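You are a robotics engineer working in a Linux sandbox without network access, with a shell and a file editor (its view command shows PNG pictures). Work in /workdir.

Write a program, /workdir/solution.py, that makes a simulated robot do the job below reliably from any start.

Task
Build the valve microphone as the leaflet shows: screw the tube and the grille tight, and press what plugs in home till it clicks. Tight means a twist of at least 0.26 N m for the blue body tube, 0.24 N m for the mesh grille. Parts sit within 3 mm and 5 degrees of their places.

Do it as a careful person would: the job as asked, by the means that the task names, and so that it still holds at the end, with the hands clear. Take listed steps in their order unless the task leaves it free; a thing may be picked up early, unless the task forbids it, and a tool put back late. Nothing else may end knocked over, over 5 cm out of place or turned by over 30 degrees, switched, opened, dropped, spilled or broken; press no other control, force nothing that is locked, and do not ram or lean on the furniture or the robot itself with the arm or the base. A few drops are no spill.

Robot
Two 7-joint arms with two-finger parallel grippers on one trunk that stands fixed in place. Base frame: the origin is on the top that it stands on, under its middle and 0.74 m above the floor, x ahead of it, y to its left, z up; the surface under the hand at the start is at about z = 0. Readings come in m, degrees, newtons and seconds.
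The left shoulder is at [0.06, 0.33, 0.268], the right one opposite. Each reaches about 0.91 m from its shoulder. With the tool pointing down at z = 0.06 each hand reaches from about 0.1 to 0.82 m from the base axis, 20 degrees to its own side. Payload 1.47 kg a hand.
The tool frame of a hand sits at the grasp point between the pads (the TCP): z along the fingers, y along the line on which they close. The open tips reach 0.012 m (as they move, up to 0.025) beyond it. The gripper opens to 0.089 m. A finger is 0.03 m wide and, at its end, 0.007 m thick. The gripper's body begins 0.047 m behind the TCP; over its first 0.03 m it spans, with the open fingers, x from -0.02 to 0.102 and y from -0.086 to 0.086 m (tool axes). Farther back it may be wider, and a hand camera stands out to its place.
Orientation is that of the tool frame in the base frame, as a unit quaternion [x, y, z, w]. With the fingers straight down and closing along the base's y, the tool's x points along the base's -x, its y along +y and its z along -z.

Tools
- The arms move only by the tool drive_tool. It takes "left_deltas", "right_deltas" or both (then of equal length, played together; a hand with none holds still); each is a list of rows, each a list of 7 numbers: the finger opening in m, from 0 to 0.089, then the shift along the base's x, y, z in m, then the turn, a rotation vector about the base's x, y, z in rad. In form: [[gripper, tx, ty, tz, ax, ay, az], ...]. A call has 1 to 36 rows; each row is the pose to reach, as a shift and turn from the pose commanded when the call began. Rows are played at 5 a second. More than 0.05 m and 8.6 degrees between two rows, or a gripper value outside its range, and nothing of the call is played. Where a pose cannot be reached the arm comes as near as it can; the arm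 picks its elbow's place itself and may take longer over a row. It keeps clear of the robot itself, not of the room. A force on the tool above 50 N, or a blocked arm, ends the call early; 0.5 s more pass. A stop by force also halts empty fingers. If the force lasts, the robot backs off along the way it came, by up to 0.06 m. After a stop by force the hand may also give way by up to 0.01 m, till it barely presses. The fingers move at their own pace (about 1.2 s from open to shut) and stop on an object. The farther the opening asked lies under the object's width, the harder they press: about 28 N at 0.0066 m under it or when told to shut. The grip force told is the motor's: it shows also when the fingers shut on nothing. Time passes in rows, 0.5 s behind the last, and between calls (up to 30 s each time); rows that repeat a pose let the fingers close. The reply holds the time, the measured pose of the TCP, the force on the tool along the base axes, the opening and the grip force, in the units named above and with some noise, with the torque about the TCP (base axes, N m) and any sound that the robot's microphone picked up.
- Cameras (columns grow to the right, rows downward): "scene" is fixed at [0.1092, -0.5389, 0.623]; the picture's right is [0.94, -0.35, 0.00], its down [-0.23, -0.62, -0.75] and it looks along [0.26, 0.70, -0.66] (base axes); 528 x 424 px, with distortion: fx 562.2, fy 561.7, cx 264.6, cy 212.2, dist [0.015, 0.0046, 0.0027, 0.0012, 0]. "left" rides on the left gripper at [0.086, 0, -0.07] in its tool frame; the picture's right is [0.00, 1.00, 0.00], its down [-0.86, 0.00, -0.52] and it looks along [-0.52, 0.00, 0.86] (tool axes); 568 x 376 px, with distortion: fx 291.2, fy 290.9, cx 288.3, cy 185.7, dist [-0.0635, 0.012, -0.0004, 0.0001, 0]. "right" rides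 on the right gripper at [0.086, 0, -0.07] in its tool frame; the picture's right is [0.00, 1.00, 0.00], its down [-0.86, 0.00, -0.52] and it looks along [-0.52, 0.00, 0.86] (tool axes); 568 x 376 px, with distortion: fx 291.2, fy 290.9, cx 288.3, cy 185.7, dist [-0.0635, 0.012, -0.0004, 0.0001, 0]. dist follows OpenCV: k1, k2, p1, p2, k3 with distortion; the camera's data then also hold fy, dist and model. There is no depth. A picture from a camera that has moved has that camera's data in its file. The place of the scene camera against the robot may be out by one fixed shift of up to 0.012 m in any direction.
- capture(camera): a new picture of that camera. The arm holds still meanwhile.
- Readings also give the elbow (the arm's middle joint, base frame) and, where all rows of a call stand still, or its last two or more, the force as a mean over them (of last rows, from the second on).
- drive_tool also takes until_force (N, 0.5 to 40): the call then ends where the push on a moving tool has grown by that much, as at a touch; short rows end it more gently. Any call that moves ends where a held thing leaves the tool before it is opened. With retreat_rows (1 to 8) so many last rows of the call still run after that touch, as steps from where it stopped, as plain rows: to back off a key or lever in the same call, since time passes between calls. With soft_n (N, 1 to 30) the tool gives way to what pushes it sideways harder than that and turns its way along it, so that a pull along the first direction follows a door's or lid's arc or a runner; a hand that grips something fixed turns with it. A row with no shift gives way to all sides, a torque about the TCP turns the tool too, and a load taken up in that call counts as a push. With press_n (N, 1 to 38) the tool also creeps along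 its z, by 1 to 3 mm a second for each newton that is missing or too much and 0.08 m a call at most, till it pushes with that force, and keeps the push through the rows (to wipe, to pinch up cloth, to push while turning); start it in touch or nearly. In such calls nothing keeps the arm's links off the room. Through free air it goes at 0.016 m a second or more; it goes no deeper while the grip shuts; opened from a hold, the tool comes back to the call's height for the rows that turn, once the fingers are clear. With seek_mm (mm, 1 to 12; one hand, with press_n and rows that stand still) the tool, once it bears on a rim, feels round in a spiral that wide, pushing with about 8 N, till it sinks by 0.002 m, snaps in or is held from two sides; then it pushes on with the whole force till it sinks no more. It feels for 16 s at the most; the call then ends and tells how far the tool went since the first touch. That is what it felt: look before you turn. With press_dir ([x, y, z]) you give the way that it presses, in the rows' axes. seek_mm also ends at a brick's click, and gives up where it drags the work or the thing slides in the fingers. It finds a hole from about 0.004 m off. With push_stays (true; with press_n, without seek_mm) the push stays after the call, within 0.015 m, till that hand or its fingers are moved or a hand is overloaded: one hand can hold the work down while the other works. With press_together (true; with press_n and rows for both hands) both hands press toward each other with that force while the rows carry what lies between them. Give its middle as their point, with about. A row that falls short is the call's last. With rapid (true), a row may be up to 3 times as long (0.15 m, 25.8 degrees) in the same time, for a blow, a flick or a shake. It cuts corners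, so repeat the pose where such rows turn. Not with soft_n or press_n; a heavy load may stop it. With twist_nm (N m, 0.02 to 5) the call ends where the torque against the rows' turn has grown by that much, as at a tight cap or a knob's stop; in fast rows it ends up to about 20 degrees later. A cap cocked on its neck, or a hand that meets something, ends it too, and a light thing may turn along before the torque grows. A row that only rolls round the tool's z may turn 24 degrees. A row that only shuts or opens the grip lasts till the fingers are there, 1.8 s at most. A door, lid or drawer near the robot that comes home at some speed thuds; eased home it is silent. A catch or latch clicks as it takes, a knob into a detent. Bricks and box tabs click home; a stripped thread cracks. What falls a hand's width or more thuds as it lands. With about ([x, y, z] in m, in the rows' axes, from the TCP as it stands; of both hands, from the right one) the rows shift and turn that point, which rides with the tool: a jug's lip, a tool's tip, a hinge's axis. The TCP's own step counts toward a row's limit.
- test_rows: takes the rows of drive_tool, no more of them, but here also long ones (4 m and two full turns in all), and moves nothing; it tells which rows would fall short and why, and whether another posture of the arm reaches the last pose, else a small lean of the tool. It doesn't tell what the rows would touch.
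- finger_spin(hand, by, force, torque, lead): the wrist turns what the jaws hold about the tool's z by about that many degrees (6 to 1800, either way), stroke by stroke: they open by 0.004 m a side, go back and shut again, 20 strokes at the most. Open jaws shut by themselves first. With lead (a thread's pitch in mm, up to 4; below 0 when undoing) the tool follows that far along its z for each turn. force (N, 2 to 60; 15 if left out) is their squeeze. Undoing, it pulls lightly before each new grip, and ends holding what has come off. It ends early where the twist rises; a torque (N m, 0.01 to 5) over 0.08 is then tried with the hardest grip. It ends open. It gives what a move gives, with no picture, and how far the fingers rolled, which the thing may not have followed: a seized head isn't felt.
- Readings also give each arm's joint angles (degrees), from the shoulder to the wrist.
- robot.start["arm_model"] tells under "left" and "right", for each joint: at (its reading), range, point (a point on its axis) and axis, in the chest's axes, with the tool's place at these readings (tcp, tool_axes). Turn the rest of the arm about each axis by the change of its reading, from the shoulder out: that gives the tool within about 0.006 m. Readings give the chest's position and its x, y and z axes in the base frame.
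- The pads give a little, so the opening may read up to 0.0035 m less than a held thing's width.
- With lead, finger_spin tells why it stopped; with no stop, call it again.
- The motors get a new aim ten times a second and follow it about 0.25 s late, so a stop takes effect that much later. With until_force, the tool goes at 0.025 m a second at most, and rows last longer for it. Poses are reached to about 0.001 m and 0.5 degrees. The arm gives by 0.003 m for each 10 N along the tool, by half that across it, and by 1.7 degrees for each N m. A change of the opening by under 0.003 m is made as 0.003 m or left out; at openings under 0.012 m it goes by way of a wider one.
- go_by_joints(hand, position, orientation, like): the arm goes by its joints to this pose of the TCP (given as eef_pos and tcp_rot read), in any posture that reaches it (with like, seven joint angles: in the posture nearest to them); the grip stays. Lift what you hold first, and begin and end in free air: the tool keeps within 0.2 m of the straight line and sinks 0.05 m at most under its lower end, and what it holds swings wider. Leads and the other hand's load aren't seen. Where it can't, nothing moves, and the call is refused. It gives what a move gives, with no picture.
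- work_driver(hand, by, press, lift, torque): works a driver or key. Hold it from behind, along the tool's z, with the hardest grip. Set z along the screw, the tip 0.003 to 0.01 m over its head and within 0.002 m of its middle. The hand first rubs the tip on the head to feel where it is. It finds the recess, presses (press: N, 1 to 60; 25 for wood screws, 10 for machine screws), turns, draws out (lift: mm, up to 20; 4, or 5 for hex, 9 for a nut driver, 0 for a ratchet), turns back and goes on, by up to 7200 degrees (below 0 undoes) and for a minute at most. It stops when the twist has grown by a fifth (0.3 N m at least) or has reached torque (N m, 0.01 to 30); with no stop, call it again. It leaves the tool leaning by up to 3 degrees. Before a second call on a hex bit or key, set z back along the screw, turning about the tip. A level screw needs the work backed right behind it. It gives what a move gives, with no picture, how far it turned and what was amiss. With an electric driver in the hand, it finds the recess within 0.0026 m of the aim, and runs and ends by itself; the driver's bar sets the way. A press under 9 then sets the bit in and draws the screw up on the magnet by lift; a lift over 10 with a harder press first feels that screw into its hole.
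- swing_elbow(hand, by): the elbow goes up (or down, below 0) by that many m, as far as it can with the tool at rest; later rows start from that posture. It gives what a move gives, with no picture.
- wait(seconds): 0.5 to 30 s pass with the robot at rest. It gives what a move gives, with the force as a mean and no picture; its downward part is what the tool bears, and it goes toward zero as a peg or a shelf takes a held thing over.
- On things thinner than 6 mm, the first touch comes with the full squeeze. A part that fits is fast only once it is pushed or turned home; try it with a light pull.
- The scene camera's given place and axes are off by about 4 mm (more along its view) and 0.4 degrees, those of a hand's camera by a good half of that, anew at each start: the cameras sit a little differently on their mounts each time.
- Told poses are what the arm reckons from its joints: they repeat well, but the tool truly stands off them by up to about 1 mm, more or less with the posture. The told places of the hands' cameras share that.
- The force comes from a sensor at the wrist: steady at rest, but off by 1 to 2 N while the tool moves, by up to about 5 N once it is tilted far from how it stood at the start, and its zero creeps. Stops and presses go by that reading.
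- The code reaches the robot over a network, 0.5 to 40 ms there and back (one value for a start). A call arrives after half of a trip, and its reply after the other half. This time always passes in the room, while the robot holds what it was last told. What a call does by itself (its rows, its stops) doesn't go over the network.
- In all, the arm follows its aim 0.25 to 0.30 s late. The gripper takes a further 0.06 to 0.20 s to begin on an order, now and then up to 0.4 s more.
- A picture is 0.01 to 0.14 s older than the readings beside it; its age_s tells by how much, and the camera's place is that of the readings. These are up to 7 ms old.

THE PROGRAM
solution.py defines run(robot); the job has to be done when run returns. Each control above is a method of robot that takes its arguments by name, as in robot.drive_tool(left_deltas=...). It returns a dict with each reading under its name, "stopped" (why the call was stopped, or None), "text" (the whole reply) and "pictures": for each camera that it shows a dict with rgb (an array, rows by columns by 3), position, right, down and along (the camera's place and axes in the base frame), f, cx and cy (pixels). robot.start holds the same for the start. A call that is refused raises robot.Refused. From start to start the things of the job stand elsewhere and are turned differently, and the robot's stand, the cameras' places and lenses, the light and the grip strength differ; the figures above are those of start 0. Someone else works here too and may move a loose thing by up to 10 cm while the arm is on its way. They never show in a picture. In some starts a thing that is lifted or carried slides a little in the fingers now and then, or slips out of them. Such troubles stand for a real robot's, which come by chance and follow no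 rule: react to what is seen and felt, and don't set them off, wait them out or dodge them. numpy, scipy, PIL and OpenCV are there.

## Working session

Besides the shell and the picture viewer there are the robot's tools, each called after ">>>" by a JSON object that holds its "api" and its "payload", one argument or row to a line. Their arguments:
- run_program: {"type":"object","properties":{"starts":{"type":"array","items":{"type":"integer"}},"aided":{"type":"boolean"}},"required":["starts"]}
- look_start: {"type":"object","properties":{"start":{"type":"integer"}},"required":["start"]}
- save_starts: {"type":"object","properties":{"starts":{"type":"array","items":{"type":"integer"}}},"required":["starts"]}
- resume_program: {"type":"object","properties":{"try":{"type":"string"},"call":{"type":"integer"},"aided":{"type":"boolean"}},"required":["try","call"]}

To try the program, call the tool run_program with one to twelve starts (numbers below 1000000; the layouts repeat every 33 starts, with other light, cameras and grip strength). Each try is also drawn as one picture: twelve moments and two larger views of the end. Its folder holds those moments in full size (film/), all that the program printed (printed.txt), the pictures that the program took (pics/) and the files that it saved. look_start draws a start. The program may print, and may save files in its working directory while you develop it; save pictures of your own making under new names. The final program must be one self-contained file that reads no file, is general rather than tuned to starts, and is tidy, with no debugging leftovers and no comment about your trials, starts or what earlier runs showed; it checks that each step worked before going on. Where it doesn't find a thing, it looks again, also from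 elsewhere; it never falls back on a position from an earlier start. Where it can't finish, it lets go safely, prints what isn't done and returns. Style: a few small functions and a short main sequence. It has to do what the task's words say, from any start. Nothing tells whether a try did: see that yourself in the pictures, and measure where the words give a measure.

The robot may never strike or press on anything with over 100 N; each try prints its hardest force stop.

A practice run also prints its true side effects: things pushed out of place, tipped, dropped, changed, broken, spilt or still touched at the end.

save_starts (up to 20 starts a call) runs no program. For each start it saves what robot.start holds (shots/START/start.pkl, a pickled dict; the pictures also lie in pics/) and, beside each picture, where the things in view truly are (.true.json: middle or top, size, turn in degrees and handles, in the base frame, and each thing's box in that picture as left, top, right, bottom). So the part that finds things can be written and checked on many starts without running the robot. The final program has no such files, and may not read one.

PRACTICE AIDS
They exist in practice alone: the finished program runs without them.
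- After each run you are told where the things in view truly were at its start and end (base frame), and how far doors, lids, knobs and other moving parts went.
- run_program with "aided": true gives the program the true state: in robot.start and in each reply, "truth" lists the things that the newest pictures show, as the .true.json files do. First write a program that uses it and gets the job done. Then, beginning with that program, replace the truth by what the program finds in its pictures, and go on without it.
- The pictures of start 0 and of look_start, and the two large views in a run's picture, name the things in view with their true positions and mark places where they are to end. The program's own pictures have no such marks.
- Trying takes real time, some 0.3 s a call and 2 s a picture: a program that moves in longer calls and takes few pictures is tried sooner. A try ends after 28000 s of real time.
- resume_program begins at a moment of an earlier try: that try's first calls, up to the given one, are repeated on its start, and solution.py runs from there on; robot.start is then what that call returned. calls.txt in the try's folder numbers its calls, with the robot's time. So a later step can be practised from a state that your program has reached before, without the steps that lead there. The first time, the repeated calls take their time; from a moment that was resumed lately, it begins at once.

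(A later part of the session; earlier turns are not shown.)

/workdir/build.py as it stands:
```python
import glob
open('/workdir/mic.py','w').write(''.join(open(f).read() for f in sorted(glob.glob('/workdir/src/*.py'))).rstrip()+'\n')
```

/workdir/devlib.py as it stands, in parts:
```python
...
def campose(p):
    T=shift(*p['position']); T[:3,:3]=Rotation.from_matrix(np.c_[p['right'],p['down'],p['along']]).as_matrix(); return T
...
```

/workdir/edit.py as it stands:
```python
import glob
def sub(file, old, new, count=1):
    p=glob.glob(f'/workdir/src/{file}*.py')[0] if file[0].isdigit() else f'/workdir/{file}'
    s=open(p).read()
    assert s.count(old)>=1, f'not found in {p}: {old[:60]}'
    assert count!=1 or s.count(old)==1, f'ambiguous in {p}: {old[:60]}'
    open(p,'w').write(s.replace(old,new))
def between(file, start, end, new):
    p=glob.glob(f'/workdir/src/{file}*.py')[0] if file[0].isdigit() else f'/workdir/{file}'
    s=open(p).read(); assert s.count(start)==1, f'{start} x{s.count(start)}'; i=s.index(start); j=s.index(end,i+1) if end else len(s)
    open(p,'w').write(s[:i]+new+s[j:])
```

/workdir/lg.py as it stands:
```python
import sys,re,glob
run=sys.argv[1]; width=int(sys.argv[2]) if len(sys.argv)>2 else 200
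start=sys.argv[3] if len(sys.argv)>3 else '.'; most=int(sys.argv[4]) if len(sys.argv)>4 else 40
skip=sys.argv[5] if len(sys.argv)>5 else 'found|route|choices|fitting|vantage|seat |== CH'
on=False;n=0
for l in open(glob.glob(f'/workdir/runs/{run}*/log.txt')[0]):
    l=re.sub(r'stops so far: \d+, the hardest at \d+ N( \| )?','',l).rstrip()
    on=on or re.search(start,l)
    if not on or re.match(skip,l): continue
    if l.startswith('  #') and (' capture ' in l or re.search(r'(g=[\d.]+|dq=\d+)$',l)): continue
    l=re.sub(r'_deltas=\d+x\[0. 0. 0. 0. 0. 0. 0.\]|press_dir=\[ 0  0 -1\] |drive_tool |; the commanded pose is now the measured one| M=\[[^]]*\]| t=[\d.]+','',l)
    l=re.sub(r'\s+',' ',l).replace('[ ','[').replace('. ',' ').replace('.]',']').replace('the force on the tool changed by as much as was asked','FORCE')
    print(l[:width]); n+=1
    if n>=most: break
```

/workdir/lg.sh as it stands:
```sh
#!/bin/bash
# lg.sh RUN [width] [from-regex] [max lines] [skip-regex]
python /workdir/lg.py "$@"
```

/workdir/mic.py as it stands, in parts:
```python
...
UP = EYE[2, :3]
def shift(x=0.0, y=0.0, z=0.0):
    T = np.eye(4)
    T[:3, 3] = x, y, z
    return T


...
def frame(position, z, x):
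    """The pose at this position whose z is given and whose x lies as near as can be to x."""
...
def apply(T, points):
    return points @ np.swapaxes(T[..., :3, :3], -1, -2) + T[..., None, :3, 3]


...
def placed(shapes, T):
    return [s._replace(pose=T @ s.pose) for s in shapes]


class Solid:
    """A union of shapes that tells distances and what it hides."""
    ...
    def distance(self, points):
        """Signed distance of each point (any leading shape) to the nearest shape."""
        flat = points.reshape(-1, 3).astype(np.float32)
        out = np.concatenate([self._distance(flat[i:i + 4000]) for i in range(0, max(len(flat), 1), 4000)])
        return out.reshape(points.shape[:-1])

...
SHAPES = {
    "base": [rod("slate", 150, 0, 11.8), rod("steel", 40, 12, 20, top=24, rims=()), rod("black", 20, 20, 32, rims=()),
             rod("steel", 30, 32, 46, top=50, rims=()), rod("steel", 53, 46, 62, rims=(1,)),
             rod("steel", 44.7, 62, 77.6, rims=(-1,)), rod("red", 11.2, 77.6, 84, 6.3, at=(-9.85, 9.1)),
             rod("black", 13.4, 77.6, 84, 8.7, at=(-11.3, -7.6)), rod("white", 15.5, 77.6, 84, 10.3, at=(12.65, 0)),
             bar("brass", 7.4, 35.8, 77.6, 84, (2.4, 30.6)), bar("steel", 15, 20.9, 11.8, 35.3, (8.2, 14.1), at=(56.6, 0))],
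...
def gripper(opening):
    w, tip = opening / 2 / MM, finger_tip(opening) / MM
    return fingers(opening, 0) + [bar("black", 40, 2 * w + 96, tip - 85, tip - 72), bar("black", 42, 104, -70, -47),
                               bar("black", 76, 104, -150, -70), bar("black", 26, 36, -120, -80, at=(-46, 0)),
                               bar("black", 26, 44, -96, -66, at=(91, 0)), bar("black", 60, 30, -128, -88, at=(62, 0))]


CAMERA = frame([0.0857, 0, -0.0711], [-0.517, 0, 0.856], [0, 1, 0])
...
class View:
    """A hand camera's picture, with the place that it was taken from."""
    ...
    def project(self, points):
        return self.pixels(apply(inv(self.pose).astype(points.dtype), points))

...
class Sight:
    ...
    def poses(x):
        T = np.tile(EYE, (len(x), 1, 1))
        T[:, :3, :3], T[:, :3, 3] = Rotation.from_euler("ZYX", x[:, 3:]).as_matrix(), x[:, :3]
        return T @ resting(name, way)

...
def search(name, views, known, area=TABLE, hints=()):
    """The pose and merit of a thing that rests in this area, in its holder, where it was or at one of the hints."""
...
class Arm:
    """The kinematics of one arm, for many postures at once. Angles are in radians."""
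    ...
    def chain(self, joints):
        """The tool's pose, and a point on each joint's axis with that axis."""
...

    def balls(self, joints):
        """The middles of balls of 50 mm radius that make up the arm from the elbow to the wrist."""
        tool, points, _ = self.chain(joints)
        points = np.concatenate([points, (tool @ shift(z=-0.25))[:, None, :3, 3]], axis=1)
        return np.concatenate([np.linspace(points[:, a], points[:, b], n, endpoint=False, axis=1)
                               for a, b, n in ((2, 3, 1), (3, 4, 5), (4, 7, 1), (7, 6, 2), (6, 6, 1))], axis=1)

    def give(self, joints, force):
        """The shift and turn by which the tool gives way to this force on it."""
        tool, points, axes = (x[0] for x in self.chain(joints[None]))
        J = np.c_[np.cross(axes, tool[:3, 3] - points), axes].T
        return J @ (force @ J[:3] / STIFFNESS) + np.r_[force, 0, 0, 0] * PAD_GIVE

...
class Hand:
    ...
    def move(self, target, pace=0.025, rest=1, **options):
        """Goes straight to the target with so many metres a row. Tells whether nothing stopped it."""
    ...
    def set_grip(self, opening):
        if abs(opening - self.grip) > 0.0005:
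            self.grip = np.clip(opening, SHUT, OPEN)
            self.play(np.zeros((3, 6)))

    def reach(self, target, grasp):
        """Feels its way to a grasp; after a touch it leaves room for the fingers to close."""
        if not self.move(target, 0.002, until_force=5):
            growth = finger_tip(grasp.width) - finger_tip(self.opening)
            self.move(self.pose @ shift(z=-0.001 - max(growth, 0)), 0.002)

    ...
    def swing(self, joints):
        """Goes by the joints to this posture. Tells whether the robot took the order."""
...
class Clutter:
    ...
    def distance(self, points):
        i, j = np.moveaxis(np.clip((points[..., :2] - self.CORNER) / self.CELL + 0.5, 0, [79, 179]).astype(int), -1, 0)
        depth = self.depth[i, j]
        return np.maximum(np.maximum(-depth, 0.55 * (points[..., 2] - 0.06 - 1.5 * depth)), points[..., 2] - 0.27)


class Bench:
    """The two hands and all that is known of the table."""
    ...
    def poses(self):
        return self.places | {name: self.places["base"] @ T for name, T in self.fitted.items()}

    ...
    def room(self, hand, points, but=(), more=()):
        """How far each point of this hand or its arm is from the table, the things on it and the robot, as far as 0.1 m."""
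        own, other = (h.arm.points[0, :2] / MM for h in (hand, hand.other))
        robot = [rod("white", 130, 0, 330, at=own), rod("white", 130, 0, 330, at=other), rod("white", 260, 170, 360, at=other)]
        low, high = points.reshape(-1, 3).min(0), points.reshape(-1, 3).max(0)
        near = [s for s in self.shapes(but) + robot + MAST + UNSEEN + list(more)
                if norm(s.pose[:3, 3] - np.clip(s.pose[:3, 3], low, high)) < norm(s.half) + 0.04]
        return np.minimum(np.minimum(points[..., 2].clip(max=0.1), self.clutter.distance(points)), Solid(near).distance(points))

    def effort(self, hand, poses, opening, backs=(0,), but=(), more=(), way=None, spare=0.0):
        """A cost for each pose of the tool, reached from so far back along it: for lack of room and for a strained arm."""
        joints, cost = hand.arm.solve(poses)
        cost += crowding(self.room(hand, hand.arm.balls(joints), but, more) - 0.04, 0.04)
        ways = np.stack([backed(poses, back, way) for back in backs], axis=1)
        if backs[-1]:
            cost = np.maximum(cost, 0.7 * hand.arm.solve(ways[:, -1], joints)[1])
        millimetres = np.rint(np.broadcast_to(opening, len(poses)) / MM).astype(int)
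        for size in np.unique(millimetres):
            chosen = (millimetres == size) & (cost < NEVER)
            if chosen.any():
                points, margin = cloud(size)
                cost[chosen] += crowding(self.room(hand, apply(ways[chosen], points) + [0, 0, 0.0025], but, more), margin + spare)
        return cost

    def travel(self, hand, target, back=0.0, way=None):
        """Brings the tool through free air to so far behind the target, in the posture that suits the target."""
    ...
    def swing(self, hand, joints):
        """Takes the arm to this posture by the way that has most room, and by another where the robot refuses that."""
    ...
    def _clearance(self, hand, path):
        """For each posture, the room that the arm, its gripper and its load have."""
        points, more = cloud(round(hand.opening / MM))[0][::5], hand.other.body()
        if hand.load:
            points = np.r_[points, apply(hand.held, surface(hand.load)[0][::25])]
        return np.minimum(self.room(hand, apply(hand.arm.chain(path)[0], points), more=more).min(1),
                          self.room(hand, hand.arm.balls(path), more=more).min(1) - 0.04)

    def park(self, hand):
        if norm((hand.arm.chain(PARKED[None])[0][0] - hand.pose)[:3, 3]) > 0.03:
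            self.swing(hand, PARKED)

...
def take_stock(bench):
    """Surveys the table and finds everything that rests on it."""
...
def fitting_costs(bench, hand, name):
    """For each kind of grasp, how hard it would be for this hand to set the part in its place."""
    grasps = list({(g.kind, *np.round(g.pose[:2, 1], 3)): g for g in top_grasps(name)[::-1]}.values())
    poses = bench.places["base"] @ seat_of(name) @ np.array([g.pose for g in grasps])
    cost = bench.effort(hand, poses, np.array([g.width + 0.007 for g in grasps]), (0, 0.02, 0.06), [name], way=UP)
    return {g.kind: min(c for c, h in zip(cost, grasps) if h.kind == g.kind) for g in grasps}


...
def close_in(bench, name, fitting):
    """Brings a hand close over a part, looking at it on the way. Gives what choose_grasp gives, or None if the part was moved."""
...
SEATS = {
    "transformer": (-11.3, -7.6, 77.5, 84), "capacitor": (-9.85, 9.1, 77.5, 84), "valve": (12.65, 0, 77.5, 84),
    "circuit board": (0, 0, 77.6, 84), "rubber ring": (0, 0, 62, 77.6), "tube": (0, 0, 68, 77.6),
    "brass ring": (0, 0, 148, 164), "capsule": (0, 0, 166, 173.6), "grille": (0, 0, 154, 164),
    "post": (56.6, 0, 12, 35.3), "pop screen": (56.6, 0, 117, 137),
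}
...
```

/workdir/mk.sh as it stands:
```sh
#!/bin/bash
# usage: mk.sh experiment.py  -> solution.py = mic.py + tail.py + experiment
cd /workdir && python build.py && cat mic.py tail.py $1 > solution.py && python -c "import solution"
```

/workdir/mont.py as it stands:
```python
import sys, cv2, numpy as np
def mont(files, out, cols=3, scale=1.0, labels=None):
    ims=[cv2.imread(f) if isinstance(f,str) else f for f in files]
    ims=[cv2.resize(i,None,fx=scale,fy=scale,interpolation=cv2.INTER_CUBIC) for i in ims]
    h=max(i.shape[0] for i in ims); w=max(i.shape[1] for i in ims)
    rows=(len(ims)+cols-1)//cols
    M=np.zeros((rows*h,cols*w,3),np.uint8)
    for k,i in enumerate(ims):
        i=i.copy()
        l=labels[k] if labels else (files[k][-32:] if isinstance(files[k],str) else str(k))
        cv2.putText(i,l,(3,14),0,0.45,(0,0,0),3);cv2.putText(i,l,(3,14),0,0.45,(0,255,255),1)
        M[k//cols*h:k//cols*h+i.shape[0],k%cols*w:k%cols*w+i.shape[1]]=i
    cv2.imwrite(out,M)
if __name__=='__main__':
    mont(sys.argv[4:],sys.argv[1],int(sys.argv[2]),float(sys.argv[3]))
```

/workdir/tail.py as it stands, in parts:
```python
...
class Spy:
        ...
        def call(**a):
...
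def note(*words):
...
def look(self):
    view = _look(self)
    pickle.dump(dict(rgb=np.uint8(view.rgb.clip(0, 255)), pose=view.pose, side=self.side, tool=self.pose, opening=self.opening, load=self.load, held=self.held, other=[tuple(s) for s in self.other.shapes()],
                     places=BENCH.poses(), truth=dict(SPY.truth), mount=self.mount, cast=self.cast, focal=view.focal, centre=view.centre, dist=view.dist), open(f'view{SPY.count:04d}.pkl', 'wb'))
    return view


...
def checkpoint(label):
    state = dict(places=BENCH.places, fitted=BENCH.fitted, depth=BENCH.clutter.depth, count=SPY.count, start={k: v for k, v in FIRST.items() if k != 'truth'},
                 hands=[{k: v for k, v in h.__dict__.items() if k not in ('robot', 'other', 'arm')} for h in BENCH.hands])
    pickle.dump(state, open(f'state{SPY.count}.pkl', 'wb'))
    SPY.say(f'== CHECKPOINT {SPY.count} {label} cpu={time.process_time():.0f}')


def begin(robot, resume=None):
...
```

View /workdir/runs/018_start3/film.png

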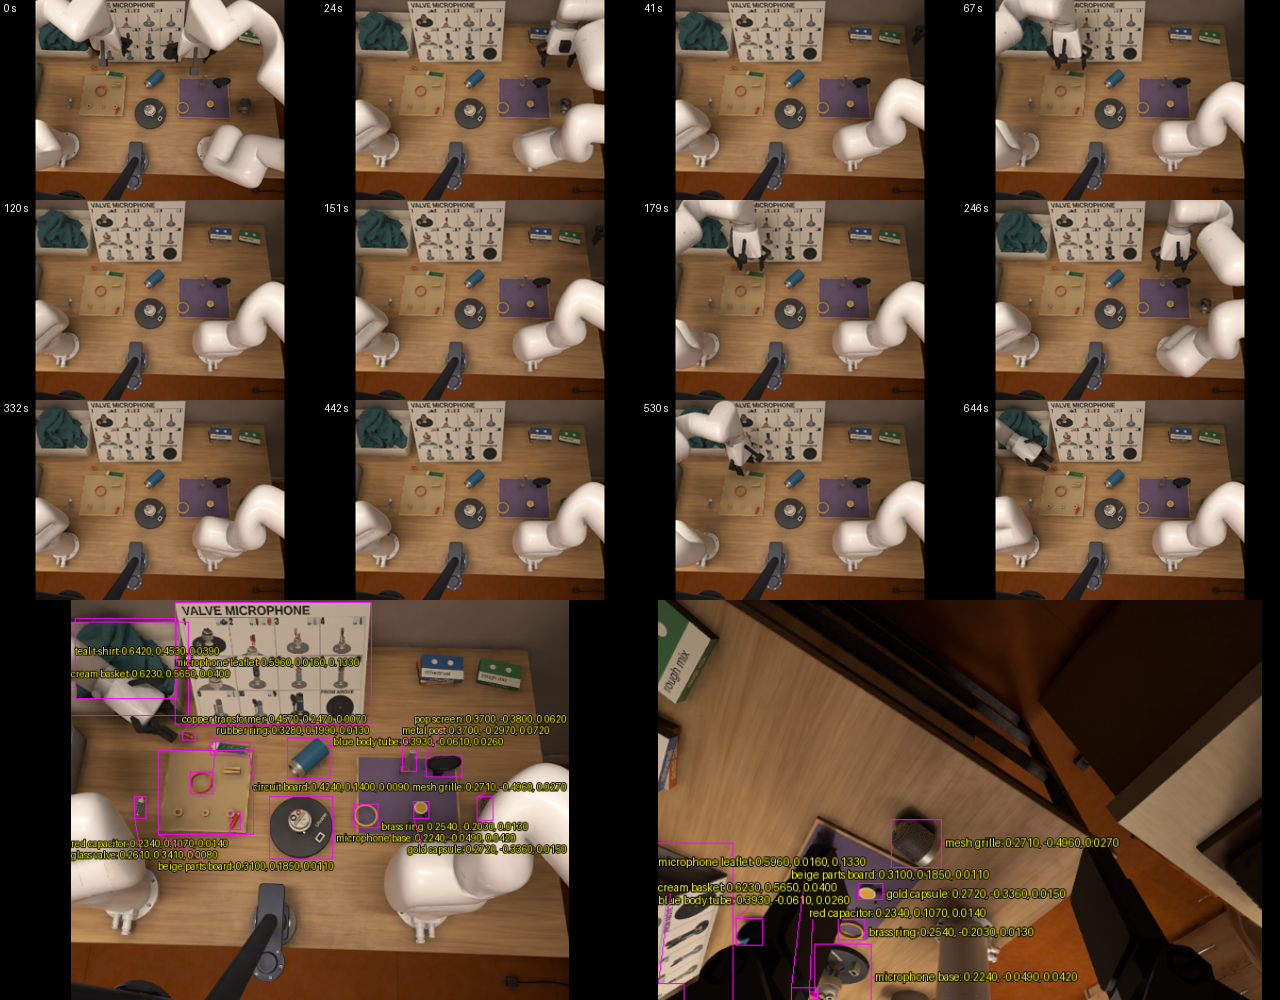

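```bash
cd /workdir && cat > t24.py <<'E'
from devlib import *
import sys
def load_state(run,n=None):
    fs=sorted(glob.glob(f'runs/{run}*/state*.pkl'),key=lambda f:int(re.search(r'state(\d+)',f).group(1)))
    f=[f for f in fs if n is None or int(re.search(r'state(\d+)',f).group(1))<=n][-1]
    st=pickle.load(open(f,'rb'))
    class R: start=st['start']
    b=Bench(R); b.places,b.fitted,b.clutter.depth=st['places'],st['fitted'],st['depth']
    for h,d in zip(b.hands,st['hands']): h.__dict__.update(d)
    return b
if __name__=='__main__':
    b=load_state('018_start5',130); h=b.hands[1]
    q=np.radians([3,23,-4,166,-102,-69,-87])
    B=h.arm.balls(q[None])[0]; tool,P,A=h.arm.chain(q[None])
    print((P[0]*1000).round(0)); print(A[0])
    for p in B:
        d={n:Solid(placed(SHAPES[n],T)).distance(p[None])[0] for n,T in b.poses().items()}
        n=min(d,key=d.get); print((p*1000).round(0),n,round(d[n]*1000))
E
python t24.py; grep -B3 "#130 " runs/018_start5/log.txt | cut -c1-170;  ./lg.sh 018_start17 230 . 22 | sed 's/hardest press[^|]*|//'
```

```text
[[  60. -330.  268.]
 [  60. -330.  268.]
 [ 174. -324.  538.]
 [ 223. -325.  517.]
 [ 246. -335.  167.]
 [ 246. -335.  167.]
 [ 229. -219.  203.]]
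[[ 0.    0.    1.  ]
 [-0.05  1.    0.  ]
 [ 0.39  0.02  0.92]
 [ 0.01  1.   -0.03]
 [-0.16 -0.03 -0.99]
 [-0.97 -0.19  0.16]
 [-0.24  0.91 -0.35]]
[ 174. -324.  538.] grille 178
[ 223. -325.  517.] grille 191
[ 227. -327.  447.] grille 179
[ 232. -329.  377.] grille 167
[ 237. -331.  307.] grille 155
[ 241. -333.  237.] grille 143
[ 246. -335.  167.] pop screen 89
[ 252. -309.  238.] post 134
[ 241. -264.  221.] post 116
[ 229. -219.  203.] post 114
  #127 t=243.3 go_by_joints hand=right -> p=[ 370.5 -133.3  298.7] F=[-0.8  0.1  1.4] M=[-0.16 -0.03 -0.15] w=88.8 g=0.1 q=[   8.  -18.  -14.  148. -110.  -52.  -12.] dq=
  #128 t=245.4 go_by_joints hand=right -> p=[ 133.6 -148.5  267.2] F=[-0.3 -0.1  0.6] M=[-0.03 -0.11 -0.08] w=88.8 g=0.1 q=[  10.  -22.   -6.  156. -137.  -79.   -8.] dq=
  #129 t=247.0 go_by_joints hand=right -> p=[ 174.3 -100.3  217.6] F=[-0.3 -0.4  0.9] M=[-0.08 -0.14 -0.14] w=88.8 g=0.1 q=[  12.    4.  -11.  161. -118.  -74.  -51.] dq=
  #130 t=249.4 go_by_joints hand=right -> p=[195.1 -83.2 148.2] F=[-0.4 -0.3  0.9] M=[-0.08 -0.12 -0.15] w=88.8 g=0.0 q=[   3.   23.   -4.  166. -102.  -69.  -87.] dq=6 t
looked for circuit board 0.77 c=[305 256.1 12.9] tilt=85.9 TRUE [306 255 13] tilt=86 yaw=49.0
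seen circuit board 0.79 0.79 2 c=[304.9 256 12.7] tilt=85.9 c=[304.8 255.8 12.9] tilt=86.0 TRUE [306 255 13] tilt=86 yaw=49.0
seen circuit board 0.79 0.80 3 c=[304.8 256 12.7] tilt=85.9 c=[304.8 255.9 12.9] tilt=86.0 TRUE [306 255 13] tilt=86 yaw=49.0
in hand circuit board 0.57 c=[314.5 247.6 39.2] tilt=85.2 c=[315.1 247.6 39.3] tilt=85.7 TRUE [315 247 40] tilt=86 yaw=49.0
in hand circuit board 0.63 c=[294.3 -53.4 144.3] tilt=0.6 c=[293.5 -53.4 143.2] tilt=0.2 TRUE [294 -53 144] tilt=1 yaw=-87.0
relate circuit board [0.61 0.69 0.68 0.74] [-0.16 -0.01 0.17] [0.08 -0.01 -0.05] [-1.72 0.99 0.5 ] [0.04 -0.16 0.01] [-0.09 -0.07 0.12] c=[294.2 -53.4 144 ] tilt=0.6 TRUE [294 -53 144] tilt=1 yaw=-87.0
in hand circuit board 0.61 c=[291.9 -52.6 138 ] tilt=0.2 c=[292 -52.7 138.1] tilt=0.2 TRUE [292 -53 138] tilt=0 yaw=-88.0
relate circuit board [0.59 0.66 0.66 0.71] [-0.21 0.07 0.23] [-0 -0.04 -0.07] [-0.28 0.3 0.01] [-0.04 -0.08 0.04] [-0.24 0.11 0.02] c=[291.8 -52.5 137.7] tilt=0.2 TRUE [292 -53 138] tilt=0 yaw=-88.0
 #86 left_deltas=13x[0 0.45 -0.38 -12.02 -0.15 0.05 0.11] until_force=3 -> p=[314.9 -50.9 168.3] F=[-0.3 0.2 1 ] w=22.1 g=27.8 stopped in row 13 (left hand): FORCE; the commanded pose now lies on the row's line, as far along as th
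entered circuit board 0.94 c=[291.6 -51.9 126.4] tilt=0.3 TRUE [291 -52 127] tilt=0 yaw=-88.0
 #93 left_deltas=4x[0 -0.15 0.15 -1.41 0.09 0.04 0.01] -> p=[315.5 -50.9 167 ] F=[0.69 -1.9 16.75] w=22.1 g=27.9 heard: snap
pressed circuit board 16.77 -0.12 c=[291.7 -52.1 125.3] tilt=0.9 TRUE [292 -52 125] tilt=0 yaw=-87.0
DONE circuit board c=[291.7 -52.2 125.4] tilt=0.2 TRUE [292 -52 125] tilt=0 yaw=-87.0
looked for rubber ring 0.88 c=[213.6 86.3 10 ] tilt=12.9 TRUE [213 87 10] tilt=14 yaw=-75.0
seen rubber ring 0.66 0.81 2 c=[213.5 86.9 10.7] tilt=13.8 c=[212.2 87.3 9.6] tilt=13.6 TRUE [213 87 10] tilt=14 yaw=-75.0
seen rubber ring 0.61 0.78 3 c=[213.2 87.3 10.4] tilt=14.0 c=[211.9 87.3 9.7] tilt=13.7 TRUE [213 87 10] tilt=14 yaw=-75.0
 #131 left_deltas=8x[53.5 0 0 30 0 0 0 ] until_force=15 -> p=[212.1 84.2 46.6] F=[0.1 0.4 -0.1] w=44.2 g=0.1 stopped in row 4 (left hand): the held thing left the tool
TROUBLE the rubber ring slipped from the fingers
looked for rubber ring 0.87 c=[212.5 88.2 9.7] tilt=14.2 TRUE [213 87 10] tilt=14 yaw=-75.0
seen rubber ring 0.65 0.85 2 c=[212.7 88 10 ] tilt=14.0 c=[212.2 87.7 9.6] tilt=13.8 TRUE [213 87 10] tilt=14 yaw=-75.0
moved rubber ring 0.00 c=[212.3 88 10.1] tilt=15.2 TRUE [120 85 4] tilt=0 yaw=-86.0
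looked for rubber ring 0.78 c=[119.5 85.3 3.4] tilt=0.1 TRUE [120 85 4] tilt=0 yaw=-86.0
```

```bash
cd /workdir && ./lg.sh 018_start17 210 "moved rubber" 14 | sed 's/hardest press[^|]*|//' | tail -12; sed -n '/seen rubber ring 0.61/,/TROUBLE/p' runs/018_start17/log.txt | grep "  #" | cut -c1-190; cat > e6.py <<'E'


def run(robot):
    bench = begin(robot, None)
    left, right = bench.hands
    out = []
    bench.park(right)
    for hand, other in ((right, left),):
        bench.travel(other, frame([0.45, 0.38, 0.42], [-0.1, -1, -0.05], [-1, 0.1, 0]) @ inv(CAMERA))
        for q in ([35, -5, 0, 120, 0, 35, 0], [35, -5, 0, 120, 90, 0, 0], [35, -5, 0, 120, -90, 0, 90], [10, -5, 0, 120, 175, 0, 0], [70, -25, 0, 125, 0, 60, 0], [70, -25, 0, 125, 90, 20, 0]):
            hand.swing(np.radians(q))
            hand.call('wait', seconds=0.5)
            out.append((hand.joints, robot.capture(camera=other.side)['pictures'][other.side], robot.capture(camera='scene')['pictures']['scene']))
    pickle.dump((robot.start['arm_model'], robot.start['chest position'], out), open('arm.pkl', 'wb'))
E
./mk.sh e6.py
```

```text
seen rubber ring 0.74 0.80 2 c=[119.5 85.2 3.4] tilt=0.1 c=[119.3 85.1 3.3] tilt=0.2 TRUE [120 85 4] tilt=0 yaw=-86.0
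seen rubber ring 0.67 0.81 3 c=[119.5 85.2 3.5] tilt=0.2 c=[119.2 85.1 3.4] tilt=0.3 TRUE [120 85 4] tilt=0 yaw=-86.0
in hand rubber ring 0.13 c=[126.6 85.2 39.6] tilt=33.5 c=[120.3 85 33.4] tilt=0.2 TRUE [120 84 4] tilt=0 yaw=-85.0
in hand rubber ring 0.12 c=[290.7 -52.9 189.8] tilt=32.8 c=[293.2 -52.8 188.8] tilt=0.1 TRUE [120 84 4] tilt=0 yaw=-85.0
relate rubber ring [0.12 0.65 0.12 0.68] [-0.64 0.09 0.98] [-0 -1.61 -0 ] [-1.55 1.4 -0.76] [-0.05 -0.09 0.44] [-0.34 -0.9 -0.57] c=[290 -53 188.9] tilt=34.4 TRUE [120 84 4] tilt=0 yaw=-85.0
TROUBLE the rubber ring or the base doesn't show where it should
 #223 left_deltas=32x[53.5 0 0 -90 0 0 0 ] until_force=3 -> p=[390.2 390 23.6] F=[-0.2 0 1.2] w=52.8 g=0.0 stopped in row 25 (left hand): FORCE; the commanded pose now lies on the row's line, as far along as th
looked for rubber ring 0.90 c=[120.3 83.1 3.7] tilt=0.7 TRUE [120 84 4] tilt=0 yaw=-85.0
seen rubber ring 0.61 0.81 2 c=[120.6 83.5 4.1] tilt=0.9 c=[119.2 84 3.4] tilt=0.1 TRUE [120 84 4] tilt=0 yaw=-85.0
seen rubber ring 0.56 0.80 3 c=[120.5 83.8 4 ] tilt=0.3 c=[118.9 83.9 3.5] tilt=0.2 TRUE [120 84 4] tilt=0 yaw=-85.0
in hand rubber ring 0.13 c=[124.5 83.8 41.3] tilt=28.0 c=[120.7 83.5 33.8] tilt=0.5 TRUE [119 83 4] tilt=0 yaw=-84.0
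in hand rubber ring 0.09 c=[291 -52.5 189.3] tilt=3.6 c=[293 -52.3 188.4] tilt=0.1 TRUE [119 83 4] tilt=0 yaw=-84.0
  #128 t=206.1 drive_tool left_deltas=1x[67.   -5.02 -0.87 -8.63  0.16 -0.25 -0.18] -> p=[221.5  82.9  51.3] F=[-0.1  0.4  0.4] M=[-0.07 -0.03  0.05] w=66.9 g=0.0 
  #129 t=209.0 drive_tool left_deltas=12x[ 67.    -9.78   0.79 -17.49   0.16  -0.25  -0.18] until_force=5 -> p=[212.1  84.   33.8] F=[-0.1  0.2  0.1] M=[-0.04 -0.03  0.04] w=66.9 g=0.0 
  #130 t=210.8 drive_tool left_deltas=3x[53.5  0.   0.   0.   0.   0.   0. ] -> p=[212.1  84.   33.8] F=[-0.01  0.27  0.34] M=[-0.07 -0.02  0.05] w=54.7 g=3.2 
  #131 t=211.8 drive_tool left_deltas=8x[53.5  0.   0.  30.   0.   0.   0. ] until_force=15 -> p=[212.1  84.2  46.6] F=[ 0.1  0.4 -0.1] M=[-0.07  0.03  0.04] w=44.2 g=0.1 stopped in row 4 (l
  #289 t=495.6 drive_tool left_deltas=2x[ 67.   -33.05  -1.3  -37.46  -0.39  -0.74   0.02] -> p=[142.2  85.1  50.4] F=[0.1 0.8 0.5] M=[-0.1  -0.03  0.11] w=65.9 g=0.0 
  #290 t=496.6 wait seconds=0.5 -> p=[ 335.7 -721.8  330.7] F=[-0.48  0.06  0.02] M=[-0.03 -0.08 -0.01] w=89.0 g=0.0 
  #291 capture left
  #292 t=497.6 drive_tool left_deltas=1x[67.   -6.6  -0.62 -7.42  0.84 -0.19 -0.34] -> p=[135.1  84.3  44. ] F=[0.2 0.7 0.4] M=[-0.08 -0.01  0.1 ] w=65.9 g=0.0 
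  #293 t=500.6 drive_tool left_deltas=12x[ 67.   -12.26  -0.4  -16.42   0.16  -0.09   0.15] until_force=5 -> p=[123.   83.7  26.8] F=[0.2 0.5 0.7] M=[-0.06 -0.04  0.09] w=65.9 g=0.0 
  #294 t=502.1 drive_tool left_deltas=3x[53.5  0.   0.   0.   0.   0.   0. ] -> p=[123.1  83.7  26.8] F=[0.01 0.57 0.86] M=[-0.05 -0.06  0.09] w=53.1 g=0.9 
  #295 t=504.3 drive_tool left_deltas=8x[53.5  0.   0.  30.   0.   0.   0. ] until_force=15 -> p=[123.1  83.4  56.7] F=[0.  0.4 0.7] M=[-0.06 -0.06  0.08] w=52.8 g=0.1 
  #296 t=505.3 wait seconds=0.5 -> p=[ 335.7 -721.8  330.7] F=[-0.54  0.06  0.06] M=[ 0.   -0.08 -0.02] w=89.0 g=0.0 
  #297 capture left
  #298 t=506.9 go_by_joints hand=left -> p=[300.6  41.7 209.3] F=[0.6 0.1 1.2] M=[0.01 0.03 0.  ] w=52.8 g=0.1 q=[ 37. -18.  -0. 141.  30.  60.  37.] dq=0 
  #299 t=508.8 go_by_joints hand=left -> p=[358.2 -13.9 306.9] F=[0.2 0.7 0.4] M=[-0.09  0.02  0.01] w=52.8 g=0.0 q=[ 40. -16.   1. 126.  22.  57.  45.] dq=1 
  #300 t=509.8 go_by_joints hand=left -> p=[284.3 -53.6 201.3] F=[0.3 0.2 0.5] M=[-0.03  0.01  0.02] w=52.8 g=0.0 q=[ 45.   2.  10. 119.  10.  66.  53.] dq=11 
  #301 t=515.3 go_by_joints hand=right -> p=[ 432.6 -431.9  243.5] F=[ 0.1 -0.1  0.3] M=[0.   0.04 0.01] w=89.0 g=0.0 q=[-23.  -8.  -5. 124.  23.  78. -68.] dq=3 
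  #302 t=517.4 go_by_joints hand=right -> p=[ 338.8 -181.2  188.5] F=[0.7 0.1 0.2] M=[0.   0.11 0.09] w=89.0 g=0.1 q=[   1.  -16.   -2.  148.   45.   76. -135.] dq=1 
  #303 t=518.4 wait seconds=0.5 -> p=[ 339.1 -181.6  188.4] F=[0.73 0.15 0.12] M=[0.   0.1  0.09] w=89.0 g=0.1 
  #304 capture left
  #305 t=519.4 wait seconds=0.5 -> p=[ 339.1 -181.6  188.4] F=[0.75 0.19 0.15] M=[-0.01  0.11  0.11] w=89.0 g=0.1 
  #306 capture right
```

>>> {"api": "run_program", "payload": {
  "starts": [3],
  "aided": true
}}

```text
start 3: the program ran to its end; ended at 55 s after 45 calls; force stops 0; side effects: none; picture: runs/019_start3/film.png
truly, at the start (base frame, m): microphone base middle [0.224, -0.049, 0.042], turned -34.0 degrees; rubber ring middle [0.328, 0.199, 0.013], turned -90.0 degrees; brass ring middle [0.254, -0.203, 0.013], turned -90.0 degrees; copper transformer middle [0.457, 0.247, 0.007], turned 158.0 degrees; red capacitor middle [0.234, 0.107, 0.014], turned -113.0 degrees; glass valve middle [0.261, 0.341, 0.008], turned -98.0 degrees; circuit board middle [0.424, 0.14, 0.009], turned 176.0 degrees; blue body tube middle [0.393, -0.061, 0.026], turned -130.0 degrees; gold capsule middle [0.272, -0.336, 0.015], turned 123.0 degrees; mesh grille middle [0.271, -0.496, 0.027], turned -102.0 degrees; metal post middle [0.37, -0.297, 0.072], turned -90.0 degrees; pop screen middle [0.37, -0.38, 0.062], turned -90.0 degrees; microphone leaflet middle [0.596, 0.016, 0.133], turned -88.0 degrees; beige parts board middle [0.31, 0.185, 0.011], turned -90.0 degrees; purple parts board middle [0.31, -0.305, 0.017], turned -90.0 degrees
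truly, at the end (base frame, m): microphone base middle [0.224, -0.049, 0.042], turned -34.0 degrees; rubber ring middle [0.328, 0.199, 0.013], turned -90.0 degrees; brass ring middle [0.254, -0.203, 0.013], turned -90.0 degrees; red capacitor middle [0.234, 0.107, 0.014], turned -113.0 degrees; glass valve middle [0.261, 0.341, 0.008], turned -98.0 degrees; circuit board middle [0.424, 0.14, 0.009], turned 176.0 degrees; blue body tube middle [0.393, -0.061, 0.026], turned -130.0 degrees; gold capsule middle [0.272, -0.336, 0.015], turned 123.0 degrees; mesh grille middle [0.271, -0.496, 0.027], turned -102.0 degrees; metal post middle [0.37, -0.297, 0.072], turned -90.0 degrees; pop screen middle [0.37, -0.38, 0.062], turned -90.0 degrees; teal t-shirt middle [0.614, 0.432, 0.048], its own corners (two of the hem, then the upper outer ends) [[0.52, 0.424, 0.008], [0.625, 0.451, 0.006], [0.533, 0.303, 0.016], [0.545, 0.492, 0.005]], the middle of its top edge [0.724, 0.4, 0.009], 12% lying open; beige parts board middle [0.31, 0.185, 0.011], turned -90.0 degrees; microphone leaflet middle [0.596, 0.016, 0.133], turned -88.0 degrees
```

```bash
cd /workdir && cat > t25.py <<'E'
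from devlib import *
model,chest,out=pickle.load(open('runs/019_start3/arm.pkl','rb'))
arm=Arm(model['right'],np.array(chest))
def draw(p,q,balls,centre,half=0.24):
    v=View(p,campose(p),[],(1,1,1)); v.raw=p['rgb']
    depth=apply(inv(v.pose),centre[None])[0,2]; h=half*v.focal[0]/depth; u=v.project(centre[None])[0]; k=420/(2*h)
    M=np.array([[k,0,210-k*u[0]],[0,k,210-k*u[1]]]); im=cv2.warpAffine(p['rgb'][...,::-1].copy(),M,(420,420),flags=cv2.INTER_CUBIC)
    for b,r,col in balls:
        c=v.project(b[None])[0]@M[:,:2].T+M[:,2]; d=norm(b-v.pose[:3,3])
        ax=frame(b,b-v.pose[:3,3],UP); a=np.linspace(0,6.28,40)
        pts=v.project(apply(ax,np.c_[np.cos(a),np.sin(a),0*a]*r))@M[:,:2].T+M[:,2]
        cv2.polylines(im,[np.int32(pts)],True,col,1,cv2.LINE_AA)
    return im
if __name__=='__main__':
  ims=[]
  for q,p,s in out:
    tool,P,A=(x[0] for x in arm.chain(q[None]))
    B=arm.balls(q[None])[0]
    balls=[(b,0.05,(0,255,0)) for b in B]+[(P[5]+0.05*A[5],0.006,(0,0,255)),(P[5]-0.05*A[5],0.006,(255,0,0))]
    ims.append(draw(p,q,balls,(P[5]*2+P[3])/3))
  cv2.imwrite('v/a.png',np.vstack([np.hstack(ims[:3]),np.hstack(ims[3:])]))
E
python t25.py
```

```text
(no output)
```

View /workdir/v/a.png

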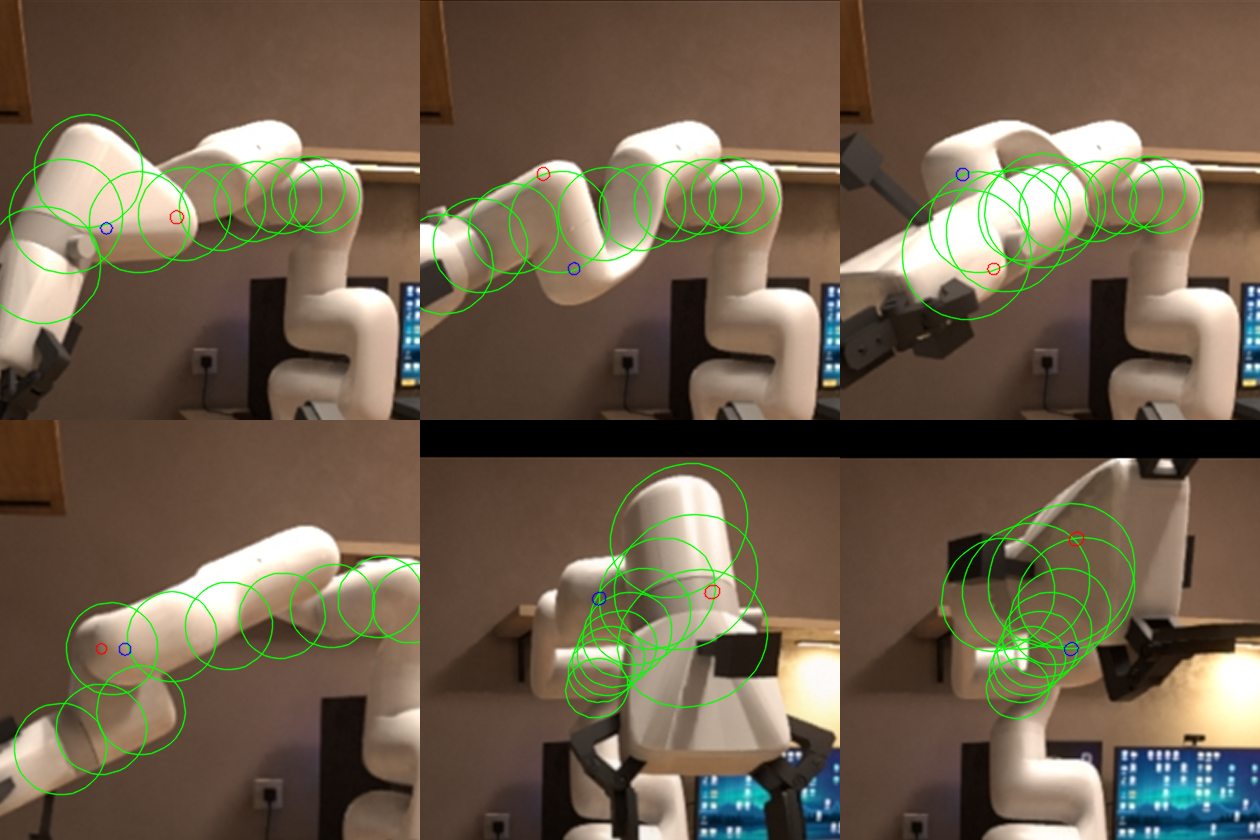

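```bash
cd /workdir && python - <<'E'
from edit import *
between('50','    def balls(self, joints):','    def give(','''    def balls(self, joints):
        """The middles of balls of 48 mm radius that make up the arm from the elbow to the gripper."""
        tool, points, axes = self.chain(joints)
        forearm = points[:, 5, None] - np.array([(0, -0.01), (0, 0.05), (0.06, 0.055), (0.12, 0.035), (0.18, 0), (0.25, 0), (0.32, 0)]) @ axes[:, 4:6]
        wrist = tool[:, None, :3, 3] - np.c_[[0.17, 0.215, 0.26]] * tool[:, None, :3, 2]
        return np.concatenate([points[:, 2:4], forearm, wrist], axis=1)

''')
sub('60','self.room(hand, hand.arm.balls(joints), but, more) - 0.04, 0.04)','self.room(hand, hand.arm.balls(joints), but, more) - 0.048, 0.035)')
sub('60','more=more).min(1) - 0.04)','more=more).min(1) - 0.048)')
sub('60','< norm(s.half) + 0.04]','< norm(s.half) + 0.09]')
E
python build.py; sed -i 's/(b,0.05,(0,255,0))/(b,0.048,(0,255,0))/' t25.py; python t25.py; python - <<'E'
import cv2
im=cv2.imread('/workdir/v/a.png'); cv2.imwrite('/workdir/v/a.png',cv2.resize(im,None,fx=0.7,fy=0.7,interpolation=cv2.INTER_AREA))
E
cat > e7.py <<'E'


def run(robot):
    bench = begin(robot, None)
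    for name in list(SEATS)[:4]:
        SEATS.pop(name)
    take_stock(bench)
    name = 'rubber ring'
    fitting = {hand: fitting_costs(bench, hand, name) for hand in bench.hands}
    hand, grasp, T = close_in(bench, name, fitting)
    note('grasp', grasp.kind, grasp.cost)
    bench.travel(hand, T @ grasp.pose, 0.02)
    hand.set_grip(grasp.width + 2 * grasp.gap)
    hand.reach(T @ grasp.pose, grasp)
    checkpoint('at ring')
    hand.look()
    for w in (0.053, 0.0495, 0.046, 0.042, 0.036):
        hand.set_grip(w)
        hand.call('wait', seconds=1)
        hand.look()
        hand.move(shift(z=0.012) @ hand.pose, 0.004)
        hand.call('wait', seconds=1)
        hand.look()
        note('ring', name, T)
        hand.move(shift(z=-0.012) @ hand.pose, 0.004)
        hand.set_grip(0.063)
E
./mk.sh e7.py
```

```text
(no output)
```

View /workdir/v/a.png

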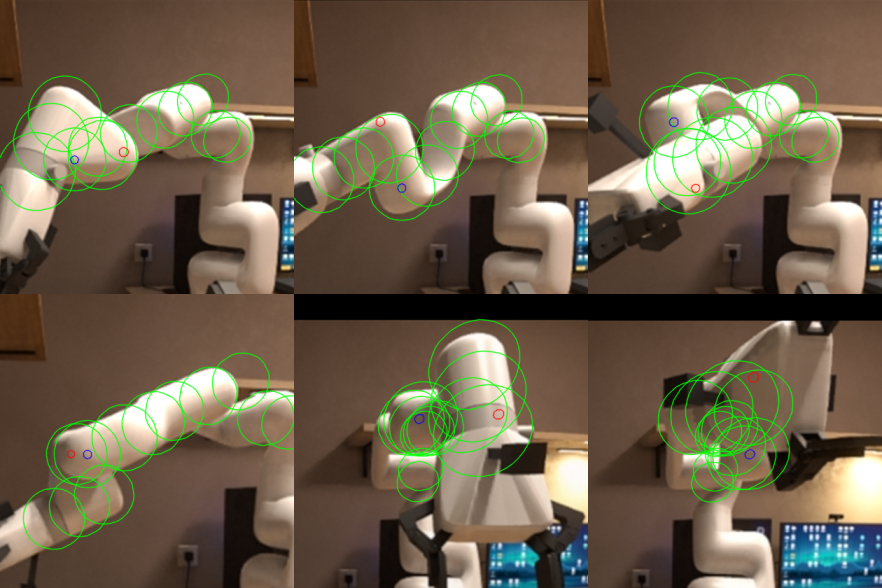

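>>> {"api": "run_program", "payload": {
  "starts": [3],
  "aided": true
}}

```text
start 3: the program ran to its end; ended at 197 s after 129 calls; force stops 0; side effects: none; picture: runs/020_start3/film.png
truly, at the start (base frame, m): microphone base middle [0.224, -0.049, 0.042], turned -34.0 degrees; rubber ring middle [0.328, 0.199, 0.013], turned -90.0 degrees; brass ring middle [0.254, -0.203, 0.013], turned -90.0 degrees; copper transformer middle [0.457, 0.247, 0.007], turned 158.0 degrees; red capacitor middle [0.234, 0.107, 0.014], turned -113.0 degrees; glass valve middle [0.261, 0.341, 0.008], turned -98.0 degrees; circuit board middle [0.424, 0.14, 0.009], turned 176.0 degrees; blue body tube middle [0.393, -0.061, 0.026], turned -130.0 degrees; gold capsule middle [0.272, -0.336, 0.015], turned 123.0 degrees; mesh grille middle [0.271, -0.496, 0.027], turned -102.0 degrees; metal post middle [0.37, -0.297, 0.072], turned -90.0 degrees; pop screen middle [0.37, -0.38, 0.062], turned -90.0 degrees; microphone leaflet middle [0.596, 0.016, 0.133], turned -88.0 degrees; beige parts board middle [0.31, 0.185, 0.011], turned -90.0 degrees; purple parts board middle [0.31, -0.305, 0.017], turned -90.0 degrees
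truly, at the end (base frame, m): microphone base middle [0.224, -0.049, 0.042], turned -34.0 degrees; rubber ring middle [0.324, 0.198, 0.013], turned -95.0 degrees; brass ring middle [0.254, -0.203, 0.013], turned -90.0 degrees; copper transformer middle [0.457, 0.247, 0.007], turned 158.0 degrees; red capacitor middle [0.234, 0.107, 0.015], turned -113.0 degrees; glass valve middle [0.261, 0.341, 0.008], turned -98.0 degrees; circuit board middle [0.424, 0.14, 0.009], turned 176.0 degrees; blue body tube middle [0.393, -0.061, 0.026], turned -130.0 degrees; mesh grille middle [0.271, -0.496, 0.027], turned -102.0 degrees; metal post middle [0.37, -0.297, 0.072], turned -90.0 degrees; pop screen middle [0.37, -0.38, 0.062], turned -90.0 degrees; beige parts board middle [0.31, 0.185, 0.011], turned -90.0 degrees; microphone leaflet middle [0.596, 0.016, 0.133], turned -88.0 degrees; grey basket middle [0.225, 0.672, 0.035], turned -90.0 degrees; teal t-shirt middle [0.614, 0.432, 0.048], its own corners (two of the hem, then the upper outer ends) [[0.52, 0.424, 0.008], [0.625, 0.451, 0.006], [0.533, 0.303, 0.016], [0.545, 0.492, 0.005]], the middle of its top edge [0.724, 0.4, 0.009], 12% lying open; stage towel middle [0.11, 0.655, 0.027], its own corners [[0.086, 0.719, 0.007], [0.243, 0.678, 0.015], [0.226, 0.546, 0.007], [0.01, 0.564, 0.06]], 35% lying open
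```

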